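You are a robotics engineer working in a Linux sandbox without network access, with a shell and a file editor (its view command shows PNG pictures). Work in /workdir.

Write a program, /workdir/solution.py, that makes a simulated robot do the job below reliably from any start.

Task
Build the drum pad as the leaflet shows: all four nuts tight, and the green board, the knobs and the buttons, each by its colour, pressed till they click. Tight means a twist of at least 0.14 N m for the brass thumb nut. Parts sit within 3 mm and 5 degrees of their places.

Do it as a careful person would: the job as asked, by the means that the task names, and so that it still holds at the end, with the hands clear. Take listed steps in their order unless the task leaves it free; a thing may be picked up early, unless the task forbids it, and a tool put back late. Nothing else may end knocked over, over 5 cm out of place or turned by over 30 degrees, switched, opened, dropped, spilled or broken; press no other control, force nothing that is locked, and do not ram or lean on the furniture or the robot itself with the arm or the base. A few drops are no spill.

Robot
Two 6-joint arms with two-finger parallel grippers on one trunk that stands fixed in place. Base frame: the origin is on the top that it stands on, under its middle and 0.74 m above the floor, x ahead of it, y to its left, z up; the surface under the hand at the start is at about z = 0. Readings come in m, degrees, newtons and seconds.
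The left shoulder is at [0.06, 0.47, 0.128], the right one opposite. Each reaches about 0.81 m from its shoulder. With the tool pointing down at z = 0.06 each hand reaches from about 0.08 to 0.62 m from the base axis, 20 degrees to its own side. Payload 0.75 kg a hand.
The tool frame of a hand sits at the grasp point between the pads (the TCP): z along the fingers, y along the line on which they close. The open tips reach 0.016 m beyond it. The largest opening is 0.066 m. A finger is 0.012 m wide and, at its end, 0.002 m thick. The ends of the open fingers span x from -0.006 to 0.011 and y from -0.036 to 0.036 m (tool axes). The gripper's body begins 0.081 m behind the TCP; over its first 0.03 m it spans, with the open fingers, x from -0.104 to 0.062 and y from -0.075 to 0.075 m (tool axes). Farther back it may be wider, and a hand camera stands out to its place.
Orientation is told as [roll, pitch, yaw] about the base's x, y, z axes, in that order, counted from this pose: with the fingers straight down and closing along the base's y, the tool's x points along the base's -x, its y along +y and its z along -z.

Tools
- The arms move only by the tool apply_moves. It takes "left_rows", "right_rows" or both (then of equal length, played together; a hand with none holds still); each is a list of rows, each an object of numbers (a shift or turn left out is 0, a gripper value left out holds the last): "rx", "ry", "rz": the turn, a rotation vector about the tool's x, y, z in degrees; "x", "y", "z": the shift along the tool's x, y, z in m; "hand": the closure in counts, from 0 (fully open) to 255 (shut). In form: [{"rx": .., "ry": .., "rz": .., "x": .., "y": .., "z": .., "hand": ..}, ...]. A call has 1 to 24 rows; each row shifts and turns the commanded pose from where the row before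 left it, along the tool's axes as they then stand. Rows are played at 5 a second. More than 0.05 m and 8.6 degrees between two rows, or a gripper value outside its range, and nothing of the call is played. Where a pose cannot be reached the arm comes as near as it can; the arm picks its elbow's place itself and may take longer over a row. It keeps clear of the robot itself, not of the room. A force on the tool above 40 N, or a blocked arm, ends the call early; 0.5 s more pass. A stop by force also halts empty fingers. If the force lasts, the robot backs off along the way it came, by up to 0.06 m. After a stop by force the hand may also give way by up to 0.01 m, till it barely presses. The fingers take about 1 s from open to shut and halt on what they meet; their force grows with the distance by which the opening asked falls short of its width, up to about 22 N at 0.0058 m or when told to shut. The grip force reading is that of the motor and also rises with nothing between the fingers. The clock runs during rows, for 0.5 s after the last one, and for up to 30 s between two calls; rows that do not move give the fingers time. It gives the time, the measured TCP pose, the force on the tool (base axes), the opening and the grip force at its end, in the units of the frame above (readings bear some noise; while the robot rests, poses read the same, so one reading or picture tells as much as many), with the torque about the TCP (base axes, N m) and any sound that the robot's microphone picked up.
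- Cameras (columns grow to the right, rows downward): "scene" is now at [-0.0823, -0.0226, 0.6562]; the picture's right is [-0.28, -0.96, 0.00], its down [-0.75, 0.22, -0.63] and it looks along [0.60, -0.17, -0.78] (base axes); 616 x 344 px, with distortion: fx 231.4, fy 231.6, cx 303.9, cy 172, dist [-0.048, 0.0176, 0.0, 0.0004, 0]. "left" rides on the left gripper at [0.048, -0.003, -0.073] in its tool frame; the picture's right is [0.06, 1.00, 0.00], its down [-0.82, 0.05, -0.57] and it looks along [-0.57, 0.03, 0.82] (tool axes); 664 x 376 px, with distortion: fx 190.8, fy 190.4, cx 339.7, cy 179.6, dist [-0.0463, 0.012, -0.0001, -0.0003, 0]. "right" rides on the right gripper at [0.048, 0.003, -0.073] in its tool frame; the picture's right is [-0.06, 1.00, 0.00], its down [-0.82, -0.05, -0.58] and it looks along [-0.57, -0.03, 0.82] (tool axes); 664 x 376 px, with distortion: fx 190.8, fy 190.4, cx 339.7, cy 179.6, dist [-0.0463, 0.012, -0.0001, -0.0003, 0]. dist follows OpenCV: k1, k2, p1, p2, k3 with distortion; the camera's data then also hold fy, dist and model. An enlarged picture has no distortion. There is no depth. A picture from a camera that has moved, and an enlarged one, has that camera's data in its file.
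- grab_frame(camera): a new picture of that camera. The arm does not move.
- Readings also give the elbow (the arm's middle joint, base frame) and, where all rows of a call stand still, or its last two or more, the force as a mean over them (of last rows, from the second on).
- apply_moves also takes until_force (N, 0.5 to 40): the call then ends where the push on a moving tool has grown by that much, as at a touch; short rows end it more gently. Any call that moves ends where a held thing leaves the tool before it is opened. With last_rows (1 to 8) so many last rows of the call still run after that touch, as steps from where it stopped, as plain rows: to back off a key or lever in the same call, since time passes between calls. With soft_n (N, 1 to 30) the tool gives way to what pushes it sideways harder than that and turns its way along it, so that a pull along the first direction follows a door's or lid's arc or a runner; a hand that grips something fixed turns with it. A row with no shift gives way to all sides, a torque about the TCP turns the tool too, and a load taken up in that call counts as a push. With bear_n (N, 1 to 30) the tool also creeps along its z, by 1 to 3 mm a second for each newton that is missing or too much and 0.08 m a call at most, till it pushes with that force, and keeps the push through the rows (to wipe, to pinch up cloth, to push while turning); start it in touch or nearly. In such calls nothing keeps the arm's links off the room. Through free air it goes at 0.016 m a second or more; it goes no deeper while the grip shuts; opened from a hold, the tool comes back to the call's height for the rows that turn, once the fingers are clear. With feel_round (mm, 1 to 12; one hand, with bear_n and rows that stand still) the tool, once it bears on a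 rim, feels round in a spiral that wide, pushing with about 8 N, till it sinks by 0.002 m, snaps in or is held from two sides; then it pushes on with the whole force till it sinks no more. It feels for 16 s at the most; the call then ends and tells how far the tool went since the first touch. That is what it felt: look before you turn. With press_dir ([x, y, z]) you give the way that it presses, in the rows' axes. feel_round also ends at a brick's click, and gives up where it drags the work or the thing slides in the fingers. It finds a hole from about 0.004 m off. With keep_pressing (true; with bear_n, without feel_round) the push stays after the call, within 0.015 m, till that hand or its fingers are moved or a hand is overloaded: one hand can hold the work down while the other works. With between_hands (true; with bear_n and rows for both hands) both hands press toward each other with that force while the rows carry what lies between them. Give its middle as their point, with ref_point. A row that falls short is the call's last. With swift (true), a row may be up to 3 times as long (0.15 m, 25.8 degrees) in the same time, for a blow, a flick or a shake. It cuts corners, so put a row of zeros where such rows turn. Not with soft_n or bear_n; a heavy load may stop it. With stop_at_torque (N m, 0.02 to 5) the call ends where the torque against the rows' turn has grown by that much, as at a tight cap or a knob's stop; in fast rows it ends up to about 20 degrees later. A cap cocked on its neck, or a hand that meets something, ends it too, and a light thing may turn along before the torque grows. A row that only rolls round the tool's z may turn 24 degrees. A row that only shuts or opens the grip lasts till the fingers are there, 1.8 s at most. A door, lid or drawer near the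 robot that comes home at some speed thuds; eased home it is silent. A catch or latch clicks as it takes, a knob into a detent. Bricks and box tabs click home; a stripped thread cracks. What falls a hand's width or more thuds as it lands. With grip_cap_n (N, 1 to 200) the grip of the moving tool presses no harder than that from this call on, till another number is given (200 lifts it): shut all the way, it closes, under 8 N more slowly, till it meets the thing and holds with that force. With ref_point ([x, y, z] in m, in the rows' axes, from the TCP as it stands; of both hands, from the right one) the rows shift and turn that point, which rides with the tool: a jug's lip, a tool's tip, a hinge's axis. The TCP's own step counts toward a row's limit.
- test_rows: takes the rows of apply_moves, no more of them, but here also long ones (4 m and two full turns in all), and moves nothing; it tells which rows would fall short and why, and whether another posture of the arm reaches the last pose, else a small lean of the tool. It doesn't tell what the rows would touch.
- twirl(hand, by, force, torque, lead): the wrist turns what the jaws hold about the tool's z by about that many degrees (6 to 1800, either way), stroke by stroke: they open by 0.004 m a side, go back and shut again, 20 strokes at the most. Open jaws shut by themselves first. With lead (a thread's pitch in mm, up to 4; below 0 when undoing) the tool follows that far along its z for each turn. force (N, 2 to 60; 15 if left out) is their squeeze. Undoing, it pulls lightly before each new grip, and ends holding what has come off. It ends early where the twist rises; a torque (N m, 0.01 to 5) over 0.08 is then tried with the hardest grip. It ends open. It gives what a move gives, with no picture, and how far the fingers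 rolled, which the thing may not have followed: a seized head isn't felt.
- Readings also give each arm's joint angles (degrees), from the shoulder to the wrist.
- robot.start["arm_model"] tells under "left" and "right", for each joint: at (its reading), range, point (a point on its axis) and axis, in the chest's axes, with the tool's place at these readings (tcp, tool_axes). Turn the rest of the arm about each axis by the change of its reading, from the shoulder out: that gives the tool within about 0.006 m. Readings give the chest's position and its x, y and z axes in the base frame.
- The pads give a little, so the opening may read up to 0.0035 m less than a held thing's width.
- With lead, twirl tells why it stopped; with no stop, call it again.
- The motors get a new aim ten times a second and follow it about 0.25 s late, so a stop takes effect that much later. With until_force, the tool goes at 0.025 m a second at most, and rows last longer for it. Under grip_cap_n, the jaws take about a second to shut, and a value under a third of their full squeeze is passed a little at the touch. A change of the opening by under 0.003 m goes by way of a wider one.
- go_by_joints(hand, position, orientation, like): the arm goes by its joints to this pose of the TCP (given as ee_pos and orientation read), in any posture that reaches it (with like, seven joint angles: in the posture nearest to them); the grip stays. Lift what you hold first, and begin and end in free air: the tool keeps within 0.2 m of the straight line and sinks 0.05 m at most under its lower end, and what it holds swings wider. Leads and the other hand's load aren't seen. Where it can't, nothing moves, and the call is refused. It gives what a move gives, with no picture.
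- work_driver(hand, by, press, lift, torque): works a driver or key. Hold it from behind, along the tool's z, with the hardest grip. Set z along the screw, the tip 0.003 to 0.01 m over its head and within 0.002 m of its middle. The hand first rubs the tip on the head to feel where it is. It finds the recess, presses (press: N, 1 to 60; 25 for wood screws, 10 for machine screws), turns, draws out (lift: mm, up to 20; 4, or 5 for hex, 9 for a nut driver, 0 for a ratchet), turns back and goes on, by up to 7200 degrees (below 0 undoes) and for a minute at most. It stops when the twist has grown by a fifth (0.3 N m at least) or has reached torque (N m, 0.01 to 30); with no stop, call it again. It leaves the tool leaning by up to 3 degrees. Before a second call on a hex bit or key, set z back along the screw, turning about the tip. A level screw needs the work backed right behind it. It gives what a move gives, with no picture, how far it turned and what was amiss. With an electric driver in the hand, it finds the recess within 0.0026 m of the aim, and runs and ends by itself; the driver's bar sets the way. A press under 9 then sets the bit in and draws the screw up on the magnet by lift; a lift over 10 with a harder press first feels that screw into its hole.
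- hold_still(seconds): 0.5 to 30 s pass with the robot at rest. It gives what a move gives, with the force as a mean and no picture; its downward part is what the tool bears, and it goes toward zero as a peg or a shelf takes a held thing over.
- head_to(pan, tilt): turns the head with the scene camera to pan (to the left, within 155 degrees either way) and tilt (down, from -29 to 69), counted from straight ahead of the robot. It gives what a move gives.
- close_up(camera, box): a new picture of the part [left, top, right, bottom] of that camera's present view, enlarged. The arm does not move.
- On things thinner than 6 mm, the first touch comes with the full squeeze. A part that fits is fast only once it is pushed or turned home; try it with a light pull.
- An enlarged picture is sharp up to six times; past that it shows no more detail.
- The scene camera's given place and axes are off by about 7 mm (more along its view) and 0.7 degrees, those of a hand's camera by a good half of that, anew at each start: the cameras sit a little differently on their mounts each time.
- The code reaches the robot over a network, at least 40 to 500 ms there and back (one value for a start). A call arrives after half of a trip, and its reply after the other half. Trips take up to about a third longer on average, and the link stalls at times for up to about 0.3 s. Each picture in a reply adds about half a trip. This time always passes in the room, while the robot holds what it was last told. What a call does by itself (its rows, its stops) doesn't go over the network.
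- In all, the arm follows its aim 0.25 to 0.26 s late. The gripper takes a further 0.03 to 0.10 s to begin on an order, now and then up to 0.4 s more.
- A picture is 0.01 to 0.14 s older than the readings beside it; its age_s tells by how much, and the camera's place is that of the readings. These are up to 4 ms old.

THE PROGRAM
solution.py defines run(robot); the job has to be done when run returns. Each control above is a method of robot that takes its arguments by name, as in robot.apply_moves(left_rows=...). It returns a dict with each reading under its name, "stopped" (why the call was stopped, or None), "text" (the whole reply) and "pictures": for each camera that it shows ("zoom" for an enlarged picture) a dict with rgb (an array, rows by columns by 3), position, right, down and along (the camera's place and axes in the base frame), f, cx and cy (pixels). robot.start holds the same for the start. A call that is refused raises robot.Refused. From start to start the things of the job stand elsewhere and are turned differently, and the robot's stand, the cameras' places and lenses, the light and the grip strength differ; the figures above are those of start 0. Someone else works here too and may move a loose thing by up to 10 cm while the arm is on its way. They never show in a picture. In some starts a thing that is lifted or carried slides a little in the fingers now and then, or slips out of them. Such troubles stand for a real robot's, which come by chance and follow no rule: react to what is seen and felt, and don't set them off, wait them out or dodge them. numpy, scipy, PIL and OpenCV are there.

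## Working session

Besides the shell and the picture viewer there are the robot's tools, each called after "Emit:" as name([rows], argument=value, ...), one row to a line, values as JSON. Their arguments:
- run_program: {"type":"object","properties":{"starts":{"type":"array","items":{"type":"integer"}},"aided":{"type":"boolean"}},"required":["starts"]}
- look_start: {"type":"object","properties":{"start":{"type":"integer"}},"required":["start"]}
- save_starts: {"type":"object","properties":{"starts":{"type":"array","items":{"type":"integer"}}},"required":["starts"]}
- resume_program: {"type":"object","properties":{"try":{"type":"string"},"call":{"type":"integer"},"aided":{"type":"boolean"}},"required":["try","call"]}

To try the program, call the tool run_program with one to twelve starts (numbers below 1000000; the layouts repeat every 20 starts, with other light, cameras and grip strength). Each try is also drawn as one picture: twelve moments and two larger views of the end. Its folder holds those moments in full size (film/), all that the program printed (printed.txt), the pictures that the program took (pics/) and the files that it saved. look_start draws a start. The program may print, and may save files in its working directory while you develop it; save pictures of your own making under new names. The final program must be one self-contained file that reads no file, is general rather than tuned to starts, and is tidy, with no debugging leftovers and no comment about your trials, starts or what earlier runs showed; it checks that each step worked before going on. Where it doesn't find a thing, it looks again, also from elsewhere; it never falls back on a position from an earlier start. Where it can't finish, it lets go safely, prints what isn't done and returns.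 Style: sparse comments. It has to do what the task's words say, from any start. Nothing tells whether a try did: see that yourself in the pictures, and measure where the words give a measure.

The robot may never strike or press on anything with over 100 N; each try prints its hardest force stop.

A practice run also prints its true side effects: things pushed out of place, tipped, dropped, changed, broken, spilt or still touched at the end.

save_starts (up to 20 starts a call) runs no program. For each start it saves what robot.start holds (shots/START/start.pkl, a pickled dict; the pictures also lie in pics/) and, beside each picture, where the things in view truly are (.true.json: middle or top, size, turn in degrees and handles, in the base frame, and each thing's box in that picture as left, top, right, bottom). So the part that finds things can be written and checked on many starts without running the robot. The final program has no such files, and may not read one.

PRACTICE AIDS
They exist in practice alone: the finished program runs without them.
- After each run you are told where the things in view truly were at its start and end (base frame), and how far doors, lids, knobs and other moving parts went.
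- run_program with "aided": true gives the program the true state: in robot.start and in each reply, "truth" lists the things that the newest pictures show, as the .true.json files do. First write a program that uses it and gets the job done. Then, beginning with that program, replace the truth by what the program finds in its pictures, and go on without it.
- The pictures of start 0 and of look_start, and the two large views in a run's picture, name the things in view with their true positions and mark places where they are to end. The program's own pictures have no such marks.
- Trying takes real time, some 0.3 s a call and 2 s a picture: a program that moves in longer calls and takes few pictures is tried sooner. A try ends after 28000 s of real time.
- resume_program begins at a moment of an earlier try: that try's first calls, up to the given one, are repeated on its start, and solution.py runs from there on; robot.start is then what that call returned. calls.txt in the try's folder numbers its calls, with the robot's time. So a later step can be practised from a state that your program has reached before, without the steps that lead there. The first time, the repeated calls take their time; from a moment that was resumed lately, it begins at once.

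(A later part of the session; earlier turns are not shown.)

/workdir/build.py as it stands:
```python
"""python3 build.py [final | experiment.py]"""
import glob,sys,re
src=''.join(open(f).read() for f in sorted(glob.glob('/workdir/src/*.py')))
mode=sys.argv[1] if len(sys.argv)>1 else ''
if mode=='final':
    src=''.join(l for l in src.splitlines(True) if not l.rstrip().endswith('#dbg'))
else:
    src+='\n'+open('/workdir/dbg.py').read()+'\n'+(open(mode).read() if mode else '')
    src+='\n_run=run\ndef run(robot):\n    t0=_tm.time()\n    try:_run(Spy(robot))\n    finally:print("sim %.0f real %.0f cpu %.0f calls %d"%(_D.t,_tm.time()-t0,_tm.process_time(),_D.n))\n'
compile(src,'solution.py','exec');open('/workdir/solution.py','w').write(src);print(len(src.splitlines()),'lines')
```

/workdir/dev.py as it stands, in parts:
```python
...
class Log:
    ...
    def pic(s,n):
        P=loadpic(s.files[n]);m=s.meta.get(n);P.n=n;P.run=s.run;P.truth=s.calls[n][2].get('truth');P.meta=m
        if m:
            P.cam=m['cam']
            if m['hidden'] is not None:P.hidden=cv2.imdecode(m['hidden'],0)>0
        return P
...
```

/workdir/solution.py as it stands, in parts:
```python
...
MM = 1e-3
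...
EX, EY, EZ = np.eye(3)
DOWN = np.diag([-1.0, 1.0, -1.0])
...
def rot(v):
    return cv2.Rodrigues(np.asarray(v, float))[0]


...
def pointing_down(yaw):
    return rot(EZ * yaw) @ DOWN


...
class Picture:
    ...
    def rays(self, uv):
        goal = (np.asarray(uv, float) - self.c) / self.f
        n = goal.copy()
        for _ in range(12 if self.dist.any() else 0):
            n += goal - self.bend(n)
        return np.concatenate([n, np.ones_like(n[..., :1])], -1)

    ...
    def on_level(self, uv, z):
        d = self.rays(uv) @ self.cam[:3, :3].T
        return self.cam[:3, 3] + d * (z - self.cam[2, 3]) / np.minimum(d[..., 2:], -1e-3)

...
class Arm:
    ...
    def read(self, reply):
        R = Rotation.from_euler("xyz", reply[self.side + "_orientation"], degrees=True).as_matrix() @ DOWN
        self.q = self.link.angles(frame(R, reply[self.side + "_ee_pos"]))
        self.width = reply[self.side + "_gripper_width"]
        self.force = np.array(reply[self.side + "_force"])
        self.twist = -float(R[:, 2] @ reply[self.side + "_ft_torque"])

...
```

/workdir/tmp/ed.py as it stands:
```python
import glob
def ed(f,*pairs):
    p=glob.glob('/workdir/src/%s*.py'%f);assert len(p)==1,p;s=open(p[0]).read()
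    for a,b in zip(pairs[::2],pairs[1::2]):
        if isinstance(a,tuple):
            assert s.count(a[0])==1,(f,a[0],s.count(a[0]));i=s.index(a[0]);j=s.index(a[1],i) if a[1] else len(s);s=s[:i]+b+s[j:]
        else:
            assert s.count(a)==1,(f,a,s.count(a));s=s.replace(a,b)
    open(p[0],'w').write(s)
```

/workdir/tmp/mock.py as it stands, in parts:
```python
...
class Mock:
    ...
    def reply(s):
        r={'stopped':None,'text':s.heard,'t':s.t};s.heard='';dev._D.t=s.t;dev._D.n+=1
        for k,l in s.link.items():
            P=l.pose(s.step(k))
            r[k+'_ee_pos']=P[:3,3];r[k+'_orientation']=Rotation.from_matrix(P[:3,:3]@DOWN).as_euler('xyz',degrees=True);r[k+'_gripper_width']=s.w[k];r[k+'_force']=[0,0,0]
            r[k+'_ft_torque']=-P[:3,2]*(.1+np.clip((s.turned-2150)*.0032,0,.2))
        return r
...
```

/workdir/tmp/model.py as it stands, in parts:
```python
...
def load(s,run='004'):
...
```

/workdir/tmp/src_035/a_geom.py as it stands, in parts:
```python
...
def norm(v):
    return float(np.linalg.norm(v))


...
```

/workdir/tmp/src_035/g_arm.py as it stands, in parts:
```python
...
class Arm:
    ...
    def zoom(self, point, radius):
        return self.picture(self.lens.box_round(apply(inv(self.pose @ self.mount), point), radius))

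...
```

View /workdir/tmp/inside.png

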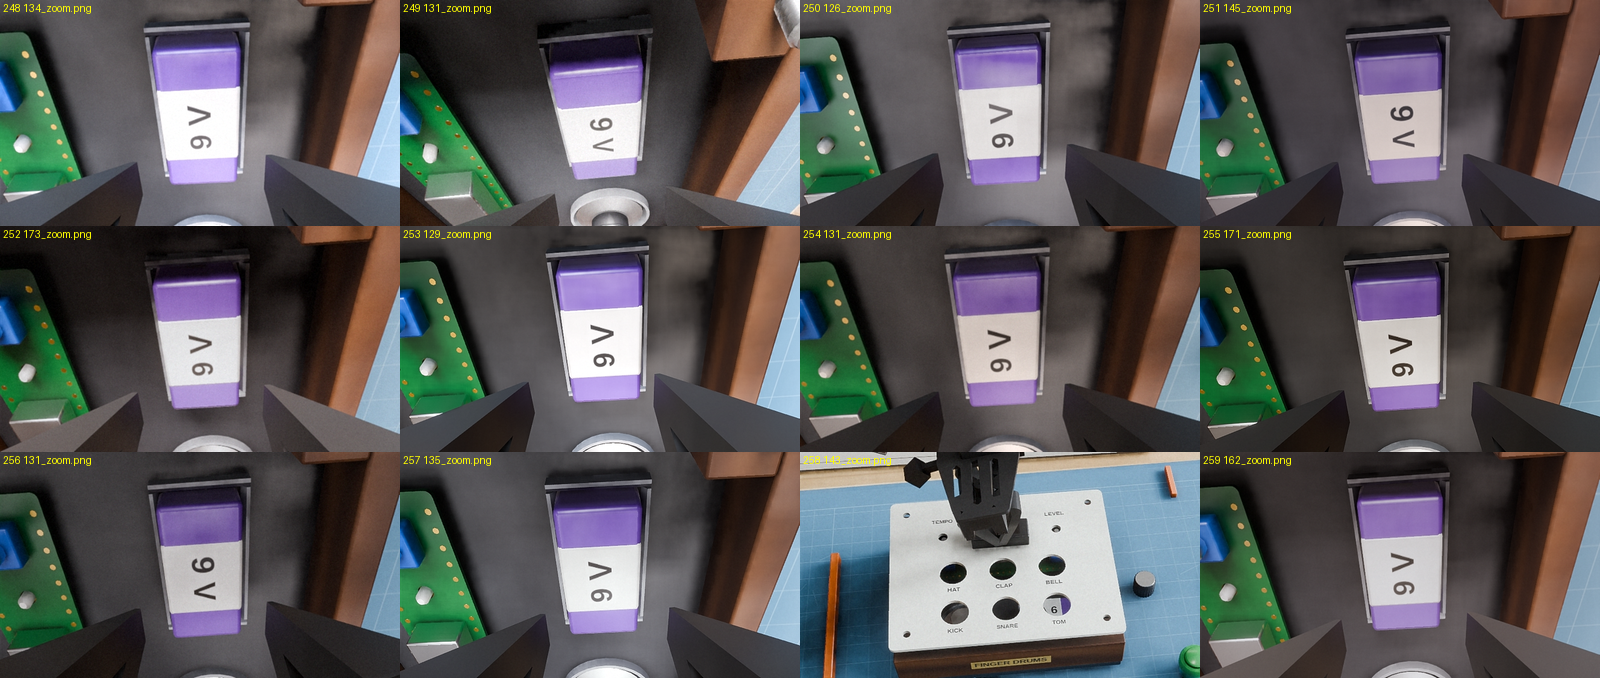

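View /workdir/runs/035_start257/film.png

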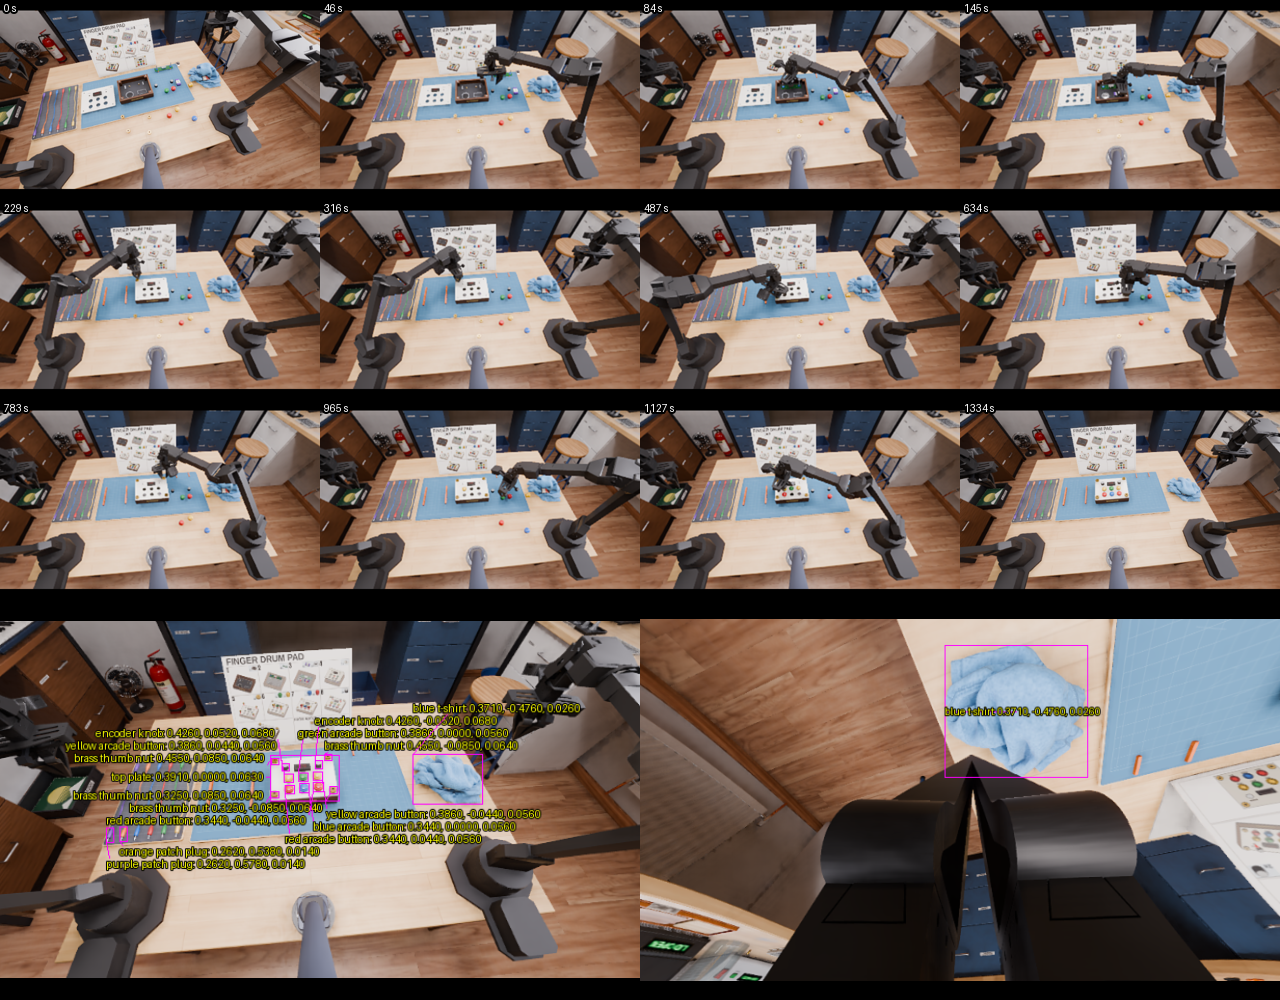

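```bash
cd /workdir/tmp; python3 - <<'E'
from ed import ed
ed('a_geom','''def pointing_down(yaw):
    return rot(EZ * yaw) @ DOWN


''','','''    def on_level(self, uv, z):
        d = self.rays(uv) @ self.cam[:3, :3].T
        return self.cam[:3, 3] + d * (z - self.cam[2, 3]) / np.minimum(d[..., 2:], -1e-3)

''','')
E
cd ..; python3 build.py final; cat > tmp/lint.py <<'E'
import ast,re,builtins
s=open('/workdir/solution.py').read();t=ast.parse(s)
loads={n.id for n in ast.walk(t) if isinstance(n,ast.Name) and isinstance(n.ctx,ast.Load)}
attrs={n.attr for n in ast.walk(t) if isinstance(n,ast.Attribute) and isinstance(n.ctx,ast.Load)}
print('attrs never read:',{n.attr for n in ast.walk(t) if isinstance(n,ast.Attribute) and isinstance(n.ctx,ast.Store)}-attrs)
defs={n.name for n in ast.walk(t) if isinstance(n,(ast.FunctionDef,ast.ClassDef))}
imps={(a.asname or a.name) for n in ast.walk(t) if isinstance(n,(ast.Import,ast.ImportFrom)) for a in n.names}
stores={n.id for n in ast.walk(t) if isinstance(n,ast.Name) and isinstance(n.ctx,ast.Store)}
args={n.arg for n in ast.walk(t) if isinstance(n,ast.arg)}
print('unused:',(defs|imps|stores)-loads-attrs);print('undefined:',loads-defs-imps-stores-args-set(dir(builtins)))
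for f in ast.walk(t):
    if isinstance(f,ast.FunctionDef):
        l={n.id for n in ast.walk(f) if isinstance(n,ast.Name) and isinstance(n.ctx,ast.Load)}
        u=({n.id for n in ast.walk(f) if isinstance(n,ast.Name) and isinstance(n.ctx,ast.Store)}|{a.arg for a in f.args.args})-l-{'_','self'}
        if u:print(f.name,u)
E
python3 tmp/lint.py; grep -n "\.sure\|\.force" solution.py
```

```text
2174 lines
attrs never read: {'force'}
unused: {'_', 'run', '__init__', '__add__'}
undefined: {'trouble'}
119:        self.cam, self.hidden, self.sure, self.height_doubt = self.told, None, False, MM
873:        self.force = np.array(reply[self.side + "_force"])
982:        pic.sure = found.share > 0.45 and found.count > (90 if blur > 6 else 25)
983:        if pic.sure:
```

```bash
cd /workdir/tmp; python3 - <<'E'
from ed import ed
ed('a_geom','self.cam, self.hidden, self.sure, self.height_doubt = self.told, None, False, MM','self.cam, self.hidden, self.height_doubt = self.told, None, MM')
ed('g_arm','''        self.force = np.array(reply[self.side + "_force"])
''','''        self.force = np.array(reply[self.side + "_force"])  #dbg
''','''        pic.sure = found.share > 0.45 and found.count > (90 if blur > 6 else 25)
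''','''        pic.sure = found.share > 0.45 and found.count > (90 if blur > 6 else 25)  #dbg
''','''        if pic.sure:
''','''        if found.share > 0.45 and found.count > (90 if blur > 6 else 25):
''')
E
cd ..; python3 build.py && python3 tmp/mock.py 009_start18 2>&1 | tail -1; python3 build.py final; python3 tmp/lint.py; diff tmp/solution_035.py solution.py; python3 -c "import solution; print('ok')"; grep -cE "dbg|say\(|checkpoint|note_|versus|pickle|open\(|truth|U6|resumed" solution.py; cp solution.py tmp/solution_036.py
```

```text
2304 lines
[] 1020.7000000000642 26.791399633
2172 lines
attrs never read: set()
unused: {'run', '__add__', '__init__', '_'}
undefined: {'trouble'}
97,100d96
< def pointing_down(yaw):
<     return rot(EZ * yaw) @ DOWN
< 
< 
123c119
<         self.cam, self.hidden, self.sure, self.height_doubt = self.told, None, False, MM
---
>         self.cam, self.hidden, self.height_doubt = self.told, None, MM
155,158d150
<     def on_level(self, uv, z):
<         d = self.rays(uv) @ self.cam[:3, :3].T
<         return self.cam[:3, 3] + d * (z - self.cam[2, 3]) / np.minimum(d[..., 2:], -1e-3)
< 
881d872
<         self.force = np.array(reply[self.side + "_force"])
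990,991c981
<         pic.sure = found.share > 0.45 and found.count > (90 if blur > 6 else 25)
<         if pic.sure:
---
>         if found.share > 0.45 and found.count > (90 if blur > 6 else 25):
ok
0
```

Emit:
run_program(starts=[219,260,261,262,263,264,265,266,267,268,269,270], aided=false)

```text
start 219: the program ran to its end; ended at 1406 s after 878 calls; force stops 0; side effects: none; picture: runs/036_start219/film.png
truly, at the start (base frame, m): block battery middle [0.525, -0.338, 0.017], turned 137.0 degrees; small loudspeaker middle [0.63, -0.272, 0.008], turned -46.0 degrees; top plate middle [0.39, 0.232, 0.029], turned -90.0 degrees; encoder board middle [0.525, -0.23, 0.038], turned -90.0 degrees; brass thumb nut middle [0.202, 0.133, 0.007], turned 85.0 degrees; brass thumb nut middle [0.212, 0.02, 0.01], turned -94.0 degrees; brass thumb nut middle [0.149, -0.001, 0.007], turned -53.0 degrees; brass thumb nut middle [0.208, -0.029, 0.007], turned -179.0 degrees; yellow arcade button middle [0.147, -0.234, 0.014], turned -88.0 degrees; green arcade button middle [0.352, -0.163, 0.023], turned 95.0 degrees; yellow arcade button middle [0.281, -0.318, 0.023], turned -59.0 degrees; red arcade button middle [0.329, -0.233, 0.023], turned -90.0 degrees; blue arcade button middle [0.248, -0.4, 0.014], turned 128.0 degrees; red arcade button middle [0.23, -0.199, 0.023], turned 175.0 degrees; encoder knob middle [0.411, -0.198, 0.018], turned -57.0 degrees; encoder knob middle [0.417, -0.272, 0.018], turned 88.0 degrees
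truly, at the end (base frame, m): top plate middle [0.391, 0.0, 0.063], turned -90.0 degrees; brass thumb nut middle [0.455, 0.085, 0.064], turned 37.0 degrees; brass thumb nut middle [0.325, 0.085, 0.064], turned -19.0 degrees; brass thumb nut middle [0.455, -0.085, 0.064], turned -117.0 degrees; brass thumb nut middle [0.325, -0.085, 0.064], turned 154.0 degrees; yellow arcade button middle [0.386, 0.044, 0.056], turned -103.0 degrees; green arcade button middle [0.386, 0.0, 0.056], turned 77.0 degrees; yellow arcade button middle [0.386, -0.044, 0.056], turned -45.0 degrees; red arcade button middle [0.344, -0.044, 0.056], turned -93.0 degrees; blue arcade button middle [0.344, 0.0, 0.056], turned 139.0 degrees; red arcade button middle [0.344, 0.044, 0.056], turned 169.0 degrees; encoder knob middle [0.426, 0.052, 0.068], turned -71.0 degrees; encoder knob middle [0.426, -0.052, 0.068], turned 117.0 degrees; blue t-shirt middle [0.377, -0.473, 0.034], its own corners (two of the hem, then the upper outer ends) [[0.377, -0.542, 0.002], [0.377, -0.486, 0.001], [0.471, -0.446, 0.001], [0.295, -0.533, 0.005]], the middle of its top edge [0.382, -0.382, 0.002], 21% lying open; orange patch plug middle [0.262, 0.538, 0.014], turned -90.0 degrees; purple patch plug middle [0.262, 0.578, 0.014], turned -90.0 degrees
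The drum pad is built.

start 260: the program ran to its end; ended at 1342 s after 887 calls; force stops 0; side effects: none; picture: runs/036_start260/film.png
truly, at the start (base frame, m): block battery middle [0.54, -0.119, 0.017], turned 85.0 degrees; small loudspeaker middle [0.43, -0.215, 0.017], turned 41.0 degrees; top plate middle [0.39, 0.182, 0.029], turned -90.0 degrees; encoder board middle [0.525, -0.28, 0.038], turned -90.0 degrees; brass thumb nut middle [0.226, 0.07, 0.016], turned -115.0 degrees; brass thumb nut middle [0.213, -0.046, 0.01], turned 124.0 degrees; brass thumb nut middle [0.206, -0.098, 0.007], turned 29.0 degrees; brass thumb nut middle [0.26, -0.151, 0.016], turned -90.0 degrees; yellow arcade button middle [0.28, -0.264, 0.023], turned 2.0 degrees; green arcade button middle [0.329, -0.236, 0.023], turned 130.0 degrees; yellow arcade button middle [0.335, -0.385, 0.023], turned -18.0 degrees; red arcade button middle [0.329, -0.283, 0.023], turned -90.0 degrees; blue arcade button middle [0.261, -0.34, 0.023], turned -135.0 degrees; red arcade button middle [0.143, -0.109, 0.014], turned 98.0 degrees; encoder knob middle [0.375, -0.189, 0.018], turned 14.0 degrees; encoder knob middle [0.392, -0.318, 0.018], turned -20.0 degrees
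truly, at the end (base frame, m): top plate middle [0.388, -0.051, 0.063], turned -91.0 degrees; brass thumb nut middle [0.455, 0.034, 0.064], turned -111.0 degrees; brass thumb nut middle [0.325, 0.035, 0.064], turned -14.0 degrees; brass thumb nut middle [0.453, -0.136, 0.064], turned 4.0 degrees; brass thumb nut middle [0.323, -0.135, 0.064], turned -143.0 degrees; yellow arcade button middle [0.383, -0.095, 0.056], turned 3.0 degrees; green arcade button middle [0.383, -0.051, 0.056], turned 110.0 degrees; yellow arcade button middle [0.384, -0.007, 0.056], turned 14.0 degrees; red arcade button middle [0.342, -0.007, 0.056], turned -79.0 degrees; blue arcade button middle [0.341, -0.051, 0.056], turned -117.0 degrees; red arcade button middle [0.341, -0.095, 0.056], turned 52.0 degrees; encoder knob middle [0.424, -0.103, 0.068], turned 22.0 degrees; encoder knob middle [0.425, 0.001, 0.068], turned 9.0 degrees; blue t-shirt middle [0.377, -0.523, 0.034], its own corners (two of the hem, then the upper outer ends) [[0.377, -0.592, 0.002], [0.377, -0.536, 0.001], [0.471, -0.496, 0.001], [0.295, -0.583, 0.005]], the middle of its top edge [0.382, -0.432, 0.002], 21% lying open; purple patch plug middle [0.262, 0.528, 0.014], turned -90.0 degrees; orange patch plug middle [0.262, 0.488, 0.014], turned -90.0 degrees
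The drum pad is built.

start 261: the program ran to its end; ended at 1390 s after 878 calls; force stops 0; side effects: none; picture: runs/036_start261/film.png
truly, at the start (base frame, m): block battery middle [0.34, -0.256, 0.017], turned 164.0 degrees; small loudspeaker middle [0.48, -0.089, 0.017], turned 20.0 degrees; top plate middle [0.34, 0.282, 0.029], turned -90.0 degrees; encoder board middle [0.511, -0.22, 0.034], turned -31.0 degrees; brass thumb nut middle [0.221, 0.118, 0.016], turned -63.0 degrees; brass thumb nut middle [0.124, 0.045, 0.007], turned -102.0 degrees; brass thumb nut middle [0.212, 0.022, 0.016], turned -90.0 degrees; brass thumb nut middle [0.143, -0.03, 0.007], turned -25.0 degrees; yellow arcade button middle [0.21, -0.15, 0.023], turned 57.0 degrees; green arcade button middle [0.3, -0.134, 0.023], turned -99.0 degrees; yellow arcade button middle [0.279, -0.251, 0.023], turned -90.0 degrees; red arcade button middle [0.279, -0.183, 0.023], turned -90.0 degrees; blue arcade button middle [0.233, -0.272, 0.023], turned 162.0 degrees; red arcade button middle [0.089, -0.128, 0.014], turned -156.0 degrees; encoder knob middle [0.371, -0.098, 0.018], turned -122.0 degrees; encoder knob middle [0.326, -0.199, 0.018], turned 101.0 degrees
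truly, at the end (base frame, m): top plate middle [0.34, 0.05, 0.063], turned -90.0 degrees; brass thumb nut middle [0.405, 0.135, 0.064], turned -73.0 degrees; brass thumb nut middle [0.405, -0.035, 0.064], turned -109.0 degrees; brass thumb nut middle [0.275, 0.135, 0.064], turned -113.0 degrees; brass thumb nut middle [0.275, -0.035, 0.064], turned -83.0 degrees; yellow arcade button middle [0.335, 0.094, 0.056], turned 85.0 degrees; green arcade button middle [0.335, 0.05, 0.056], turned -113.0 degrees; yellow arcade button middle [0.335, 0.006, 0.056], turned -76.0 degrees; red arcade button middle [0.293, 0.006, 0.056], turned -90.0 degrees; blue arcade button middle [0.293, 0.05, 0.056], turned 163.0 degrees; red arcade button middle [0.293, 0.094, 0.056], turned -174.0 degrees; encoder knob middle [0.376, 0.102, 0.068], turned -91.0 degrees; encoder knob middle [0.377, -0.002, 0.068], turned 101.0 degrees; blue patch lead middle [0.345, 0.548, 0.012]; red patch lead middle [0.345, 0.508, 0.012]; blue t-shirt middle [0.327, -0.423, 0.034], its own corners (two of the hem, then the upper outer ends) [[0.327, -0.492, 0.002], [0.327, -0.436, 0.001], [0.421, -0.396, 0.001], [0.245, -0.483, 0.005]], the middle of its top edge [0.332, -0.332, 0.002], 21% lying open
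The drum pad is built.

start 262: the program ran to its end; ended at 1332 s after 925 calls; force stops 0; side effects: none; picture: runs/036_start262/film.png
truly, at the start (base frame, m): block battery middle [0.577, -0.211, 0.008], turned -179.0 degrees; small loudspeaker middle [0.407, -0.094, 0.017], turned 53.0 degrees; top plate middle [0.34, 0.282, 0.029], turned -90.0 degrees; encoder board middle [0.475, -0.18, 0.038], turned -90.0 degrees; brass thumb nut middle [0.128, 0.128, 0.007], turned 83.0 degrees; brass thumb nut middle [0.141, 0.048, 0.007], turned -128.0 degrees; brass thumb nut middle [0.226, 0.0, 0.016], turned -5.0 degrees; brass thumb nut middle [0.209, -0.063, 0.016], turned 44.0 degrees; yellow arcade button middle [0.198, -0.222, 0.023], turned 28.0 degrees; green arcade button middle [0.285, -0.084, 0.023], turned 28.0 degrees; yellow arcade button middle [0.279, -0.251, 0.023], turned -90.0 degrees; red arcade button middle [0.279, -0.183, 0.023], turned -90.0 degrees; blue arcade button middle [0.209, -0.285, 0.023], turned -63.0 degrees; red arcade button middle [0.124, -0.16, 0.014], turned 9.0 degrees; encoder knob middle [0.343, -0.125, 0.018], turned -90.0 degrees; encoder knob middle [0.362, -0.212, 0.018], turned 60.0 degrees
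truly, at the end (base frame, m): top plate middle [0.34, 0.049, 0.063], turned -90.0 degrees; brass thumb nut middle [0.405, 0.134, 0.064], turned 77.0 degrees; brass thumb nut middle [0.275, 0.135, 0.064], turned -136.0 degrees; brass thumb nut middle [0.403, -0.036, 0.064], turned -20.0 degrees; brass thumb nut middle [0.273, -0.035, 0.064], turned 65.0 degrees; yellow arcade button middle [0.335, 0.093, 0.056], turned 28.0 degrees; green arcade button middle [0.335, 0.049, 0.056], turned 88.0 degrees; yellow arcade button middle [0.334, 0.005, 0.056], turned -75.0 degrees; red arcade button middle [0.292, 0.005, 0.056], turned -92.0 degrees; blue arcade button middle [0.293, 0.049, 0.056], turned -66.0 degrees; red arcade button middle [0.293, 0.093, 0.056], turned -54.0 degrees; encoder knob middle [0.374, -0.003, 0.068], turned -117.0 degrees; encoder knob middle [0.375, 0.101, 0.068], turned 99.0 degrees; blue patch lead middle [0.345, 0.548, 0.012]; red patch lead middle [0.345, 0.508, 0.012]; orange patch lead middle [0.345, 0.588, 0.012]
top plate: the plate sits badly in the fingers
top plate: the plate slipped out
The drum pad is built.

start 263: the program ran to its end; ended at 1516 s after 864 calls; force stops 0; side effects: none; picture: runs/036_start263/film.png
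truly, at the start (base frame, m): block battery middle [0.1, -0.176, 0.008], turned 74.0 degrees; small loudspeaker middle [0.405, -0.318, 0.017], turned -106.0 degrees; top plate middle [0.39, 0.232, 0.029], turned -90.0 degrees; encoder board middle [0.507, -0.217, 0.038], turned 87.0 degrees; brass thumb nut middle [0.169, 0.05, 0.007], turned -84.0 degrees; brass thumb nut middle [0.262, 0.028, 0.016], turned -90.0 degrees; brass thumb nut middle [0.162, 0.007, 0.007], turned -129.0 degrees; brass thumb nut middle [0.188, -0.088, 0.007], turned 63.0 degrees; yellow arcade button middle [0.259, -0.217, 0.023], turned -82.0 degrees; green arcade button middle [0.315, -0.173, 0.023], turned -95.0 degrees; yellow arcade button middle [0.329, -0.301, 0.023], turned -90.0 degrees; red arcade button middle [0.329, -0.233, 0.023], turned -90.0 degrees; blue arcade button middle [0.268, -0.283, 0.023], turned -177.0 degrees; red arcade button middle [0.245, -0.155, 0.023], turned 38.0 degrees; encoder knob middle [0.43, -0.147, 0.018], turned 140.0 degrees; encoder knob middle [0.432, -0.209, 0.018], turned 140.0 degrees
truly, at the end (base frame, m): top plate middle [0.39, 0.0, 0.063], turned -90.0 degrees; brass thumb nut middle [0.455, 0.085, 0.064], turned -73.0 degrees; brass thumb nut middle [0.455, -0.085, 0.064], turned -160.0 degrees; brass thumb nut middle [0.325, 0.085, 0.064], turned -140.0 degrees; brass thumb nut middle [0.325, -0.085, 0.064], turned -138.0 degrees; yellow arcade button middle [0.385, 0.043, 0.056], turned -84.0 degrees; green arcade button middle [0.385, -0.001, 0.056], turned -123.0 degrees; yellow arcade button middle [0.385, -0.045, 0.056], turned -72.0 degrees; red arcade button middle [0.343, -0.045, 0.056], turned -74.0 degrees; blue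 arcade button middle [0.343, -0.001, 0.056], turned -164.0 degrees; red arcade button middle [0.343, 0.043, 0.056], turned 36.0 degrees; encoder knob middle [0.426, 0.052, 0.068], turned 151.0 degrees; encoder knob middle [0.425, -0.052, 0.068], turned 149.0 degrees; blue t-shirt middle [0.377, -0.473, 0.034], its own corners (two of the hem, then the upper outer ends) [[0.377, -0.542, 0.002], [0.377, -0.486, 0.001], [0.471, -0.446, 0.001], [0.295, -0.533, 0.005]], the middle of its top edge [0.382, -0.382, 0.002], 21% lying open; orange patch plug middle [0.262, 0.538, 0.014], turned -90.0 degrees; purple patch plug middle [0.262, 0.578, 0.014], turned -90.0 degrees
The drum pad is built.

start 264: the program ran to its end; ended at 1194 s after 857 calls; force stops 0; side effects: none; picture: runs/036_start264/film.png
truly, at the start (base frame, m): block battery middle [0.37, -0.238, 0.017], turned 6.0 degrees; small loudspeaker middle [0.164, -0.096, 0.017], turned 28.0 degrees; top plate middle [0.29, 0.182, 0.029], turned -90.0 degrees; encoder board middle [0.425, -0.28, 0.038], turned -90.0 degrees; brass thumb nut middle [0.173, 0.051, 0.016], turned 102.0 degrees; brass thumb nut middle [0.131, -0.016, 0.016], turned -19.0 degrees; brass thumb nut middle [0.069, -0.058, 0.007], turned 42.0 degrees; brass thumb nut middle [0.091, -0.164, 0.007], turned -108.0 degrees; yellow arcade button middle [0.181, -0.264, 0.023], turned 30.0 degrees; green arcade button middle [0.211, -0.191, 0.023], turned -10.0 degrees; yellow arcade button middle [0.229, -0.351, 0.023], turned -90.0 degrees; red arcade button middle [0.229, -0.283, 0.023], turned -90.0 degrees; blue arcade button middle [0.028, -0.312, 0.014], turned 125.0 degrees; red arcade button middle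 [0.082, -0.25, 0.014], turned -93.0 degrees; encoder knob middle [0.318, -0.207, 0.018], turned -38.0 degrees; encoder knob middle [0.293, -0.295, 0.018], turned -90.0 degrees
truly, at the end (base frame, m): top plate middle [0.29, -0.05, 0.063], turned -90.0 degrees; brass thumb nut middle [0.355, 0.034, 0.064], turned 92.0 degrees; brass thumb nut middle [0.225, 0.035, 0.064], turned -65.0 degrees; brass thumb nut middle [0.354, -0.136, 0.064], turned -98.0 degrees; brass thumb nut middle [0.224, -0.135, 0.064], turned 179.0 degrees; yellow arcade button middle [0.285, -0.094, 0.056], turned 30.0 degrees; green arcade button middle [0.285, -0.05, 0.056], turned -51.0 degrees; yellow arcade button middle [0.285, -0.006, 0.056], turned -73.0 degrees; red arcade button middle [0.243, -0.094, 0.056], turned -80.0 degrees; blue arcade button middle [0.243, -0.05, 0.056], turned 81.0 degrees; red arcade button middle [0.243, -0.006, 0.056], turned -126.0 degrees; encoder knob middle [0.325, 0.002, 0.068], turned -26.0 degrees; encoder knob middle [0.325, -0.102, 0.068], turned -74.0 degrees; blue t-shirt middle [0.277, -0.523, 0.034], its own corners (two of the hem, then the upper outer ends) [[0.277, -0.592, 0.002], [0.277, -0.536, 0.001], [0.371, -0.496, 0.001], [0.195, -0.583, 0.005]], the middle of its top edge [0.282, -0.432, 0.002], 21% lying open; purple patch lead middle [0.295, 0.528, 0.012]; orange patch lead middle [0.295, 0.488, 0.012]
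The drum pad is built.

start 265: the program ran to its end; ended at 1493 s after 918 calls; force stops 0; side effects: none; picture: runs/036_start265/film.png
truly, at the start (base frame, m): block battery middle [0.523, -0.263, 0.012], turned -89.0 degrees; small loudspeaker middle [0.407, -0.223, 0.017], turned -20.0 degrees; top plate middle [0.34, 0.282, 0.029], turned -90.0 degrees; encoder board middle [0.475, -0.18, 0.038], turned -90.0 degrees; brass thumb nut middle [0.181, 0.139, 0.016], turned 113.0 degrees; brass thumb nut middle [0.195, 0.092, 0.016], turned -163.0 degrees; brass thumb nut middle [0.107, 0.024, 0.007], turned -12.0 degrees; brass thumb nut middle [0.155, -0.116, 0.007], turned -41.0 degrees; yellow arcade button middle [0.175, -0.185, 0.023], turned -4.0 degrees; green arcade button middle [0.279, -0.115, 0.023], turned -90.0 degrees; yellow arcade button middle [0.265, -0.259, 0.023], turned -60.0 degrees; red arcade button middle [0.28, -0.171, 0.023], turned -169.0 degrees; blue arcade button middle [0.116, -0.225, 0.014], turned 83.0 degrees; red arcade button middle [0.215, -0.115, 0.023], turned -90.0 degrees; encoder knob middle [0.343, -0.125, 0.018], turned -90.0 degrees; encoder knob middle [0.34, -0.213, 0.018], turned -26.0 degrees
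truly, at the end (base frame, m): top plate middle [0.34, 0.051, 0.063], turned -90.0 degrees; brass thumb nut middle [0.405, 0.136, 0.064], turned 99.0 degrees; brass thumb nut middle [0.275, 0.136, 0.064], turned 171.0 degrees; brass thumb nut middle [0.405, -0.034, 0.064], turned -92.0 degrees; brass thumb nut middle [0.275, -0.034, 0.064], turned -27.0 degrees; yellow arcade button middle [0.335, 0.095, 0.056], turned -3.0 degrees; green arcade button middle [0.335, 0.051, 0.056], turned -76.0 degrees; yellow arcade button middle [0.335, 0.007, 0.056], turned -48.0 degrees; red arcade button middle [0.293, 0.007, 0.056], turned -173.0 degrees; blue arcade button middle [0.293, 0.051, 0.056], turned -97.0 degrees; red arcade button middle [0.293, 0.095, 0.056], turned -89.0 degrees; encoder knob middle [0.376, 0.103, 0.068], turned -38.0 degrees; encoder knob middle [0.376, -0.001, 0.068], turned -14.0 degrees; blue patch lead middle [0.345, 0.548, 0.012]; red patch lead middle [0.345, 0.508, 0.012]; orange patch lead middle [0.345, 0.588, 0.012]
The drum pad is built.

start 266: the program ran to its end; ended at 1310 s after 863 calls; force stops 0; side effects: none; picture: runs/036_start266/film.png
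truly, at the start (base frame, m): block battery middle [0.337, -0.262, 0.017], turned -9.0 degrees; small loudspeaker middle [0.414, -0.104, 0.017], turned 171.0 degrees; top plate middle [0.34, 0.282, 0.029], turned -90.0 degrees; encoder board middle [0.475, -0.18, 0.038], turned -90.0 degrees; brass thumb nut middle [0.192, 0.14, 0.016], turned 96.0 degrees; brass thumb nut middle [0.157, 0.091, 0.011], turned -93.0 degrees; brass thumb nut middle [0.101, 0.035, 0.007], turned -19.0 degrees; brass thumb nut middle [0.14, -0.08, 0.007], turned -170.0 degrees; yellow arcade button middle [0.175, -0.202, 0.023], turned -33.0 degrees; green arcade button middle [0.279, -0.115, 0.023], turned -90.0 degrees; yellow arcade button middle [0.279, -0.251, 0.023], turned -90.0 degrees; red arcade button middle [0.296, -0.183, 0.023], turned 68.0 degrees; blue arcade button middle [0.256, -0.373, 0.014], turned -179.0 degrees; red arcade button middle [0.116, -0.165, 0.014], turned -36.0 degrees; encoder knob middle [0.348, -0.144, 0.018], turned 130.0 degrees; encoder knob middle [0.355, -0.188, 0.018], turned 3.0 degrees
truly, at the end (base frame, m): top plate middle [0.341, 0.049, 0.063], turned -90.0 degrees; brass thumb nut middle [0.405, 0.135, 0.064], turned 118.0 degrees; brass thumb nut middle [0.275, 0.135, 0.064], turned 49.0 degrees; brass thumb nut middle [0.405, -0.035, 0.064], turned -21.0 degrees; brass thumb nut middle [0.275, -0.035, 0.064], turned 143.0 degrees; yellow arcade button middle [0.336, 0.093, 0.056], turned -36.0 degrees; green arcade button middle [0.336, 0.049, 0.056], turned -79.0 degrees; yellow arcade button middle [0.336, 0.005, 0.056], turned -76.0 degrees; red arcade button middle [0.294, 0.005, 0.056], turned 81.0 degrees; blue arcade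 button middle [0.294, 0.049, 0.056], turned 127.0 degrees; red arcade button middle [0.294, 0.093, 0.056], turned -65.0 degrees; encoder knob middle [0.376, 0.102, 0.068], turned 179.0 degrees; encoder knob middle [0.376, -0.002, 0.068], turned 12.0 degrees; blue patch lead middle [0.345, 0.548, 0.012]; red patch lead middle [0.345, 0.508, 0.012]; orange patch lead middle [0.345, 0.588, 0.012]
top plate: the plate slipped out
The drum pad is built.

start 267: the program ran to its end; ended at 1349 s after 837 calls; force stops 0; side effects: none; picture: runs/036_start267/film.png
truly, at the start (base frame, m): block battery middle [0.158, -0.135, 0.014], turned 11.0 degrees; small loudspeaker middle [0.43, -0.288, 0.017], turned 172.0 degrees; top plate middle [0.34, 0.282, 0.029], turned -90.0 degrees; encoder board middle [0.533, -0.23, 0.028], turned 35.0 degrees; brass thumb nut middle [0.213, 0.154, 0.016], turned -172.0 degrees; brass thumb nut middle [0.171, 0.057, 0.016], turned 18.0 degrees; brass thumb nut middle [0.182, 0.017, 0.016], turned -14.0 degrees; brass thumb nut middle [0.212, -0.034, 0.016], turned -90.0 degrees; yellow arcade button middle [0.226, -0.184, 0.023], turned -130.0 degrees; green arcade button middle [0.279, -0.115, 0.023], turned -90.0 degrees; yellow arcade button middle [0.294, -0.263, 0.023], turned -37.0 degrees; red arcade button middle [0.302, -0.168, 0.023], turned 127.0 degrees; blue arcade button middle [0.237, -0.272, 0.023], turned 92.0 degrees; red arcade button middle [0.198, -0.08, 0.023], turned 26.0 degrees; encoder knob middle [0.372, -0.11, 0.018], turned -136.0 degrees; encoder knob middle [0.357, -0.155, 0.018], turned -31.0 degrees
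truly, at the end (base frame, m): top plate middle [0.341, 0.049, 0.063], turned -90.0 degrees; brass thumb nut middle [0.405, 0.135, 0.064], turned -167.0 degrees; brass thumb nut middle [0.275, 0.135, 0.064], turned 0.0 degrees; brass thumb nut middle [0.405, -0.035, 0.064], turned -82.0 degrees; brass thumb nut middle [0.275, -0.035, 0.064], turned -124.0 degrees; yellow arcade button middle [0.336, 0.093, 0.056], turned -144.0 degrees; green arcade button middle [0.336, 0.049, 0.056], turned -30.0 degrees; yellow arcade button middle [0.336, 0.005, 0.056], turned -25.0 degrees; red arcade button middle [0.294, 0.005, 0.056], turned 140.0 degrees; blue arcade button middle [0.294, 0.049, 0.056], turned 106.0 degrees; red arcade button middle [0.294, 0.093, 0.056], turned 12.0 degrees; encoder knob middle [0.376, 0.102, 0.068], turned -136.0 degrees; encoder knob middle [0.376, -0.002, 0.068], turned -23.0 degrees; blue patch lead middle [0.345, 0.548, 0.012]; red patch lead middle [0.345, 0.508, 0.012]; orange patch lead middle [0.345, 0.588, 0.012]
loudspeaker: the loudspeaker isn't in its place
The drum pad is built.

start 268: the program ran to its end; ended at 1327 s after 827 calls; force stops 0; side effects: none; picture: runs/036_start268/film.png
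truly, at the start (base frame, m): block battery middle [0.404, -0.104, 0.017], turned -96.0 degrees; small loudspeaker middle [0.462, -0.038, 0.017], turned -60.0 degrees; top plate middle [0.34, 0.282, 0.029], turned -90.0 degrees; encoder board middle [0.473, -0.211, 0.037], turned 84.0 degrees; brass thumb nut middle [0.128, 0.137, 0.007], turned -17.0 degrees; brass thumb nut middle [0.113, 0.061, 0.007], turned 163.0 degrees; brass thumb nut middle [0.186, 0.014, 0.016], turned -40.0 degrees; brass thumb nut middle [0.206, -0.057, 0.016], turned -162.0 degrees; yellow arcade button middle [0.229, -0.176, 0.023], turned -156.0 degrees; green arcade button middle [0.279, -0.115, 0.023], turned -90.0 degrees; yellow arcade button middle [0.279, -0.251, 0.023], turned -90.0 degrees; red arcade button middle [0.279, -0.183, 0.023], turned -90.0 degrees; blue arcade button middle [0.18, -0.286, 0.023], turned 105.0 degrees; red arcade button middle [0.117, -0.174, 0.014], turned 45.0 degrees; encoder knob middle [0.304, -0.075, 0.018], turned 175.0 degrees; encoder knob middle [0.343, -0.195, 0.018], turned -90.0 degrees
truly, at the end (base frame, m): top plate middle [0.34, 0.049, 0.063], turned -90.0 degrees; brass thumb nut middle [0.404, 0.135, 0.064], turned -8.0 degrees; brass thumb nut middle [0.274, 0.135, 0.064], turned 158.0 degrees; brass thumb nut middle [0.404, -0.035, 0.064], turned -98.0 degrees; brass thumb nut middle [0.274, -0.035, 0.064], turned 177.0 degrees; yellow arcade button middle [0.335, 0.093, 0.056], turned -158.0 degrees; green arcade button middle [0.335, 0.049, 0.056], turned -81.0 degrees; yellow arcade button middle [0.335, 0.005, 0.056], turned -75.0 degrees; red arcade button middle [0.293, 0.005, 0.056], turned -90.0 degrees; blue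 arcade button middle [0.293, 0.049, 0.056], turned 105.0 degrees; red arcade button middle [0.293, 0.093, 0.056], turned 32.0 degrees; encoder knob middle [0.375, 0.102, 0.068], turned 160.0 degrees; encoder knob middle [0.375, -0.002, 0.068], turned -76.0 degrees; blue patch lead middle [0.345, 0.548, 0.012]; red patch lead middle [0.345, 0.508, 0.012]; blue t-shirt middle [0.327, -0.423, 0.034], its own corners (two of the hem, then the upper outer ends) [[0.327, -0.492, 0.002], [0.327, -0.436, 0.001], [0.421, -0.396, 0.001], [0.245, -0.483, 0.005]], the middle of its top edge [0.332, -0.332, 0.002], 21% lying open
The drum pad is built.

start 269: the program ran to its end; ended at 1265 s after 850 calls; force stops 0; side effects: none; picture: runs/036_start269/film.png
truly, at the start (base frame, m): block battery middle [0.599, -0.213, 0.008], turned 75.0 degrees; small loudspeaker middle [0.337, -0.271, 0.017], turned 5.0 degrees; top plate middle [0.34, 0.282, 0.029], turned -90.0 degrees; encoder board middle [0.449, -0.184, 0.035], turned 67.0 degrees; brass thumb nut middle [0.155, 0.166, 0.007], turned 97.0 degrees; brass thumb nut middle [0.174, 0.072, 0.016], turned 127.0 degrees; brass thumb nut middle [0.15, -0.001, 0.011], turned -97.0 degrees; brass thumb nut middle [0.144, -0.089, 0.007], turned -118.0 degrees; yellow arcade button middle [0.044, -0.199, 0.014], turned -61.0 degrees; green arcade button middle [0.281, -0.129, 0.023], turned 28.0 degrees; yellow arcade button middle [0.279, -0.251, 0.023], turned -90.0 degrees; red arcade button middle [0.236, -0.215, 0.023], turned 177.0 degrees; blue arcade button middle [0.06, -0.283, 0.014], turned -122.0 degrees; red arcade button middle [0.11, -0.192, 0.014], turned 38.0 degrees; encoder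 knob middle [0.351, -0.111, 0.018], turned 36.0 degrees; encoder knob middle [0.324, -0.192, 0.018], turned 35.0 degrees
truly, at the end (base frame, m): top plate middle [0.34, 0.048, 0.063], turned -91.0 degrees; brass thumb nut middle [0.405, 0.133, 0.064], turned 37.0 degrees; brass thumb nut middle [0.275, 0.135, 0.064], turned 108.0 degrees; brass thumb nut middle [0.403, -0.037, 0.064], turned 64.0 degrees; brass thumb nut middle [0.273, -0.035, 0.064], turned -166.0 degrees; yellow arcade button middle [0.335, 0.092, 0.056], turned -73.0 degrees; green arcade button middle [0.335, 0.048, 0.056], turned 42.0 degrees; yellow arcade button middle [0.334, 0.004, 0.056], turned -74.0 degrees; red arcade button middle [0.292, 0.005, 0.056], turned 176.0 degrees; blue arcade button middle [0.293, 0.049, 0.056], turned -152.0 degrees; red arcade button middle [0.293, 0.093, 0.056], turned 36.0 degrees; encoder knob middle [0.375, 0.101, 0.068], turned 9.0 degrees; encoder knob middle [0.374, -0.003, 0.068], turned 49.0 degrees; blue patch lead middle [0.345, 0.548, 0.012]; red patch lead middle [0.345, 0.508, 0.012]; blue t-shirt middle [0.327, -0.423, 0.034], its own corners (two of the hem, then the upper outer ends) [[0.327, -0.492, 0.002], [0.327, -0.436, 0.001], [0.421, -0.396, 0.001], [0.245, -0.483, 0.005]], the middle of its top edge [0.332, -0.332, 0.002], 21% lying open
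The drum pad is built.

start 270: the program ran to its end; ended at 1207 s after 847 calls; force stops 0; side effects: none; picture: runs/036_start270/film.png
truly, at the start (base frame, m): block battery middle [0.275, -0.304, 0.017], turned 167.0 degrees; small loudspeaker middle [0.51, -0.116, 0.017], turned 9.0 degrees; top plate middle [0.39, 0.182, 0.029], turned -90.0 degrees; encoder board middle [0.486, -0.252, 0.031], turned 157.0 degrees; brass thumb nut middle [0.187, 0.086, 0.007], turned 96.0 degrees; brass thumb nut middle [0.2, 0.029, 0.007], turned 26.0 degrees; brass thumb nut middle [0.197, -0.064, 0.007], turned 99.0 degrees; brass thumb nut middle [0.225, -0.126, 0.016], turned 153.0 degrees; yellow arcade button middle [0.156, -0.227, 0.014], turned -119.0 degrees; green arcade button middle [0.329, -0.215, 0.023], turned -90.0 degrees; yellow arcade button middle [0.353, -0.35, 0.023], turned 79.0 degrees; red arcade button middle [0.329, -0.283, 0.023], turned -90.0 degrees; blue arcade button middle [0.102, -0.3, 0.014], turned 69.0 degrees; red arcade button middle [0.231, -0.184, 0.023], turned -52.0 degrees; encoder knob middle [0.38, -0.186, 0.018], turned -134.0 degrees; encoder knob middle [0.393, -0.295, 0.018], turned -90.0 degrees
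truly, at the end (base frame, m): top plate middle [0.389, -0.05, 0.063], turned -90.0 degrees; brass thumb nut middle [0.453, 0.036, 0.064], turned 88.0 degrees; brass thumb nut middle [0.323, 0.036, 0.064], turned 5.0 degrees; brass thumb nut middle [0.454, -0.134, 0.064], turned 21.0 degrees; brass thumb nut middle [0.324, -0.134, 0.064], turned 97.0 degrees; yellow arcade button middle [0.383, -0.006, 0.056], turned -136.0 degrees; green arcade button middle [0.384, -0.05, 0.056], turned -109.0 degrees; yellow arcade button middle [0.384, -0.094, 0.056], turned 105.0 degrees; red arcade button middle [0.341, -0.006, 0.056], turned -64.0 degrees; blue arcade button middle [0.342, -0.05, 0.056], turned 38.0 degrees; red arcade button middle [0.342, -0.094, 0.056], turned -60.0 degrees; encoder knob middle [0.424, 0.003, 0.068], turned -126.0 degrees; encoder knob middle [0.425, -0.101, 0.068], turned -77.0 degrees; blue t-shirt middle [0.377, -0.523, 0.034], its own corners (two of the hem, then the upper outer ends) [[0.377, -0.592, 0.002], [0.377, -0.536, 0.001], [0.471, -0.496, 0.001], [0.295, -0.583, 0.005]], the middle of its top edge [0.382, -0.432, 0.002], 21% lying open; purple patch plug middle [0.262, 0.528, 0.014], turned -90.0 degrees; orange patch plug middle [0.262, 0.488, 0.014], turned -90.0 degrees
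The drum pad is built.
```

```bash
cd /workdir; cat > tmp/inside2.py <<'E'
import sys,glob,json,numpy as np
from PIL import Image,ImageDraw
C={219:(.39,0),260:(.39,-.05),261:(.34,.05),262:(.34,.05),263:(.39,0),264:(.29,-.05),265:(.34,.05),266:(.34,.05),267:(.34,.05),268:(.34,.05),269:(.34,.05),270:(.39,-.05)}
ims=[]
for s,c in C.items():
    d='/workdir/runs/036_start%d'%s
    F=sorted(glob.glob(d+'/pics/*zoom.png'),key=lambda f:int(f.split('/')[-1].split('_')[0]));J=[json.load(open(f[:-3]+'json')) for f in F]
    def hit(j):
        r=np.array([j['right'],j['down'],j['along']]).T@[(332-j['cx'])/j['f'],(188-j['cy'])/j['f'],1];p=np.array(j['position'])
        return (p+r*(.029-p[2])/r[2])[:2]-c if p[2]<.4 else np.array([9,-9])
    H=np.array([hit(j) for j in J]);end=next(i for i in range(14,len(F)) if np.linalg.norm(H[i]-[0,.232])<.09)
    for seat in((-.03,.04),(-.03,-.038)):
        k=max(i for i in range(end) if np.linalg.norm(H[i]-seat)<.022)
        im=Image.open(F[k]).convert('RGB').crop((107,0,557,376)).resize((240,200),Image.LANCZOS);ImageDraw.Draw(im).text((3,2),'%d %s'%(s,F[k].split('/')[-1][:3]),fill='yellow');ims.append(im)
    if s in(262,266):print(s,[f.split('/')[-1][:3] for f in F[end:end+34]])
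out=Image.new('RGB',(1440,800))
for i,im in enumerate(ims):out.paste(im,(i%6*240,i//6*200))
out.save('/workdir/tmp/inside036.png')
E
python3 tmp/inside2.py
```

```text
262 ['138', '144', '151', '152', '153', '154', '155', '156', '157', '161', '167', '171', '173', '190', '192', '211', '213', '217', '223', '227', '236', '239', '248', '257', '266', '273', '283', '289', '298', '308', '320', '323', '326', '332']
266 ['129', '133', '140', '141', '142', '144', '145', '146', '147', '151', '155', '160', '164', '166', '182', '185', '188', '195', '199', '208', '218', '222', '231', '238', '248', '256', '266', '274', '282', '294', '306', '309', '312', '316']
```

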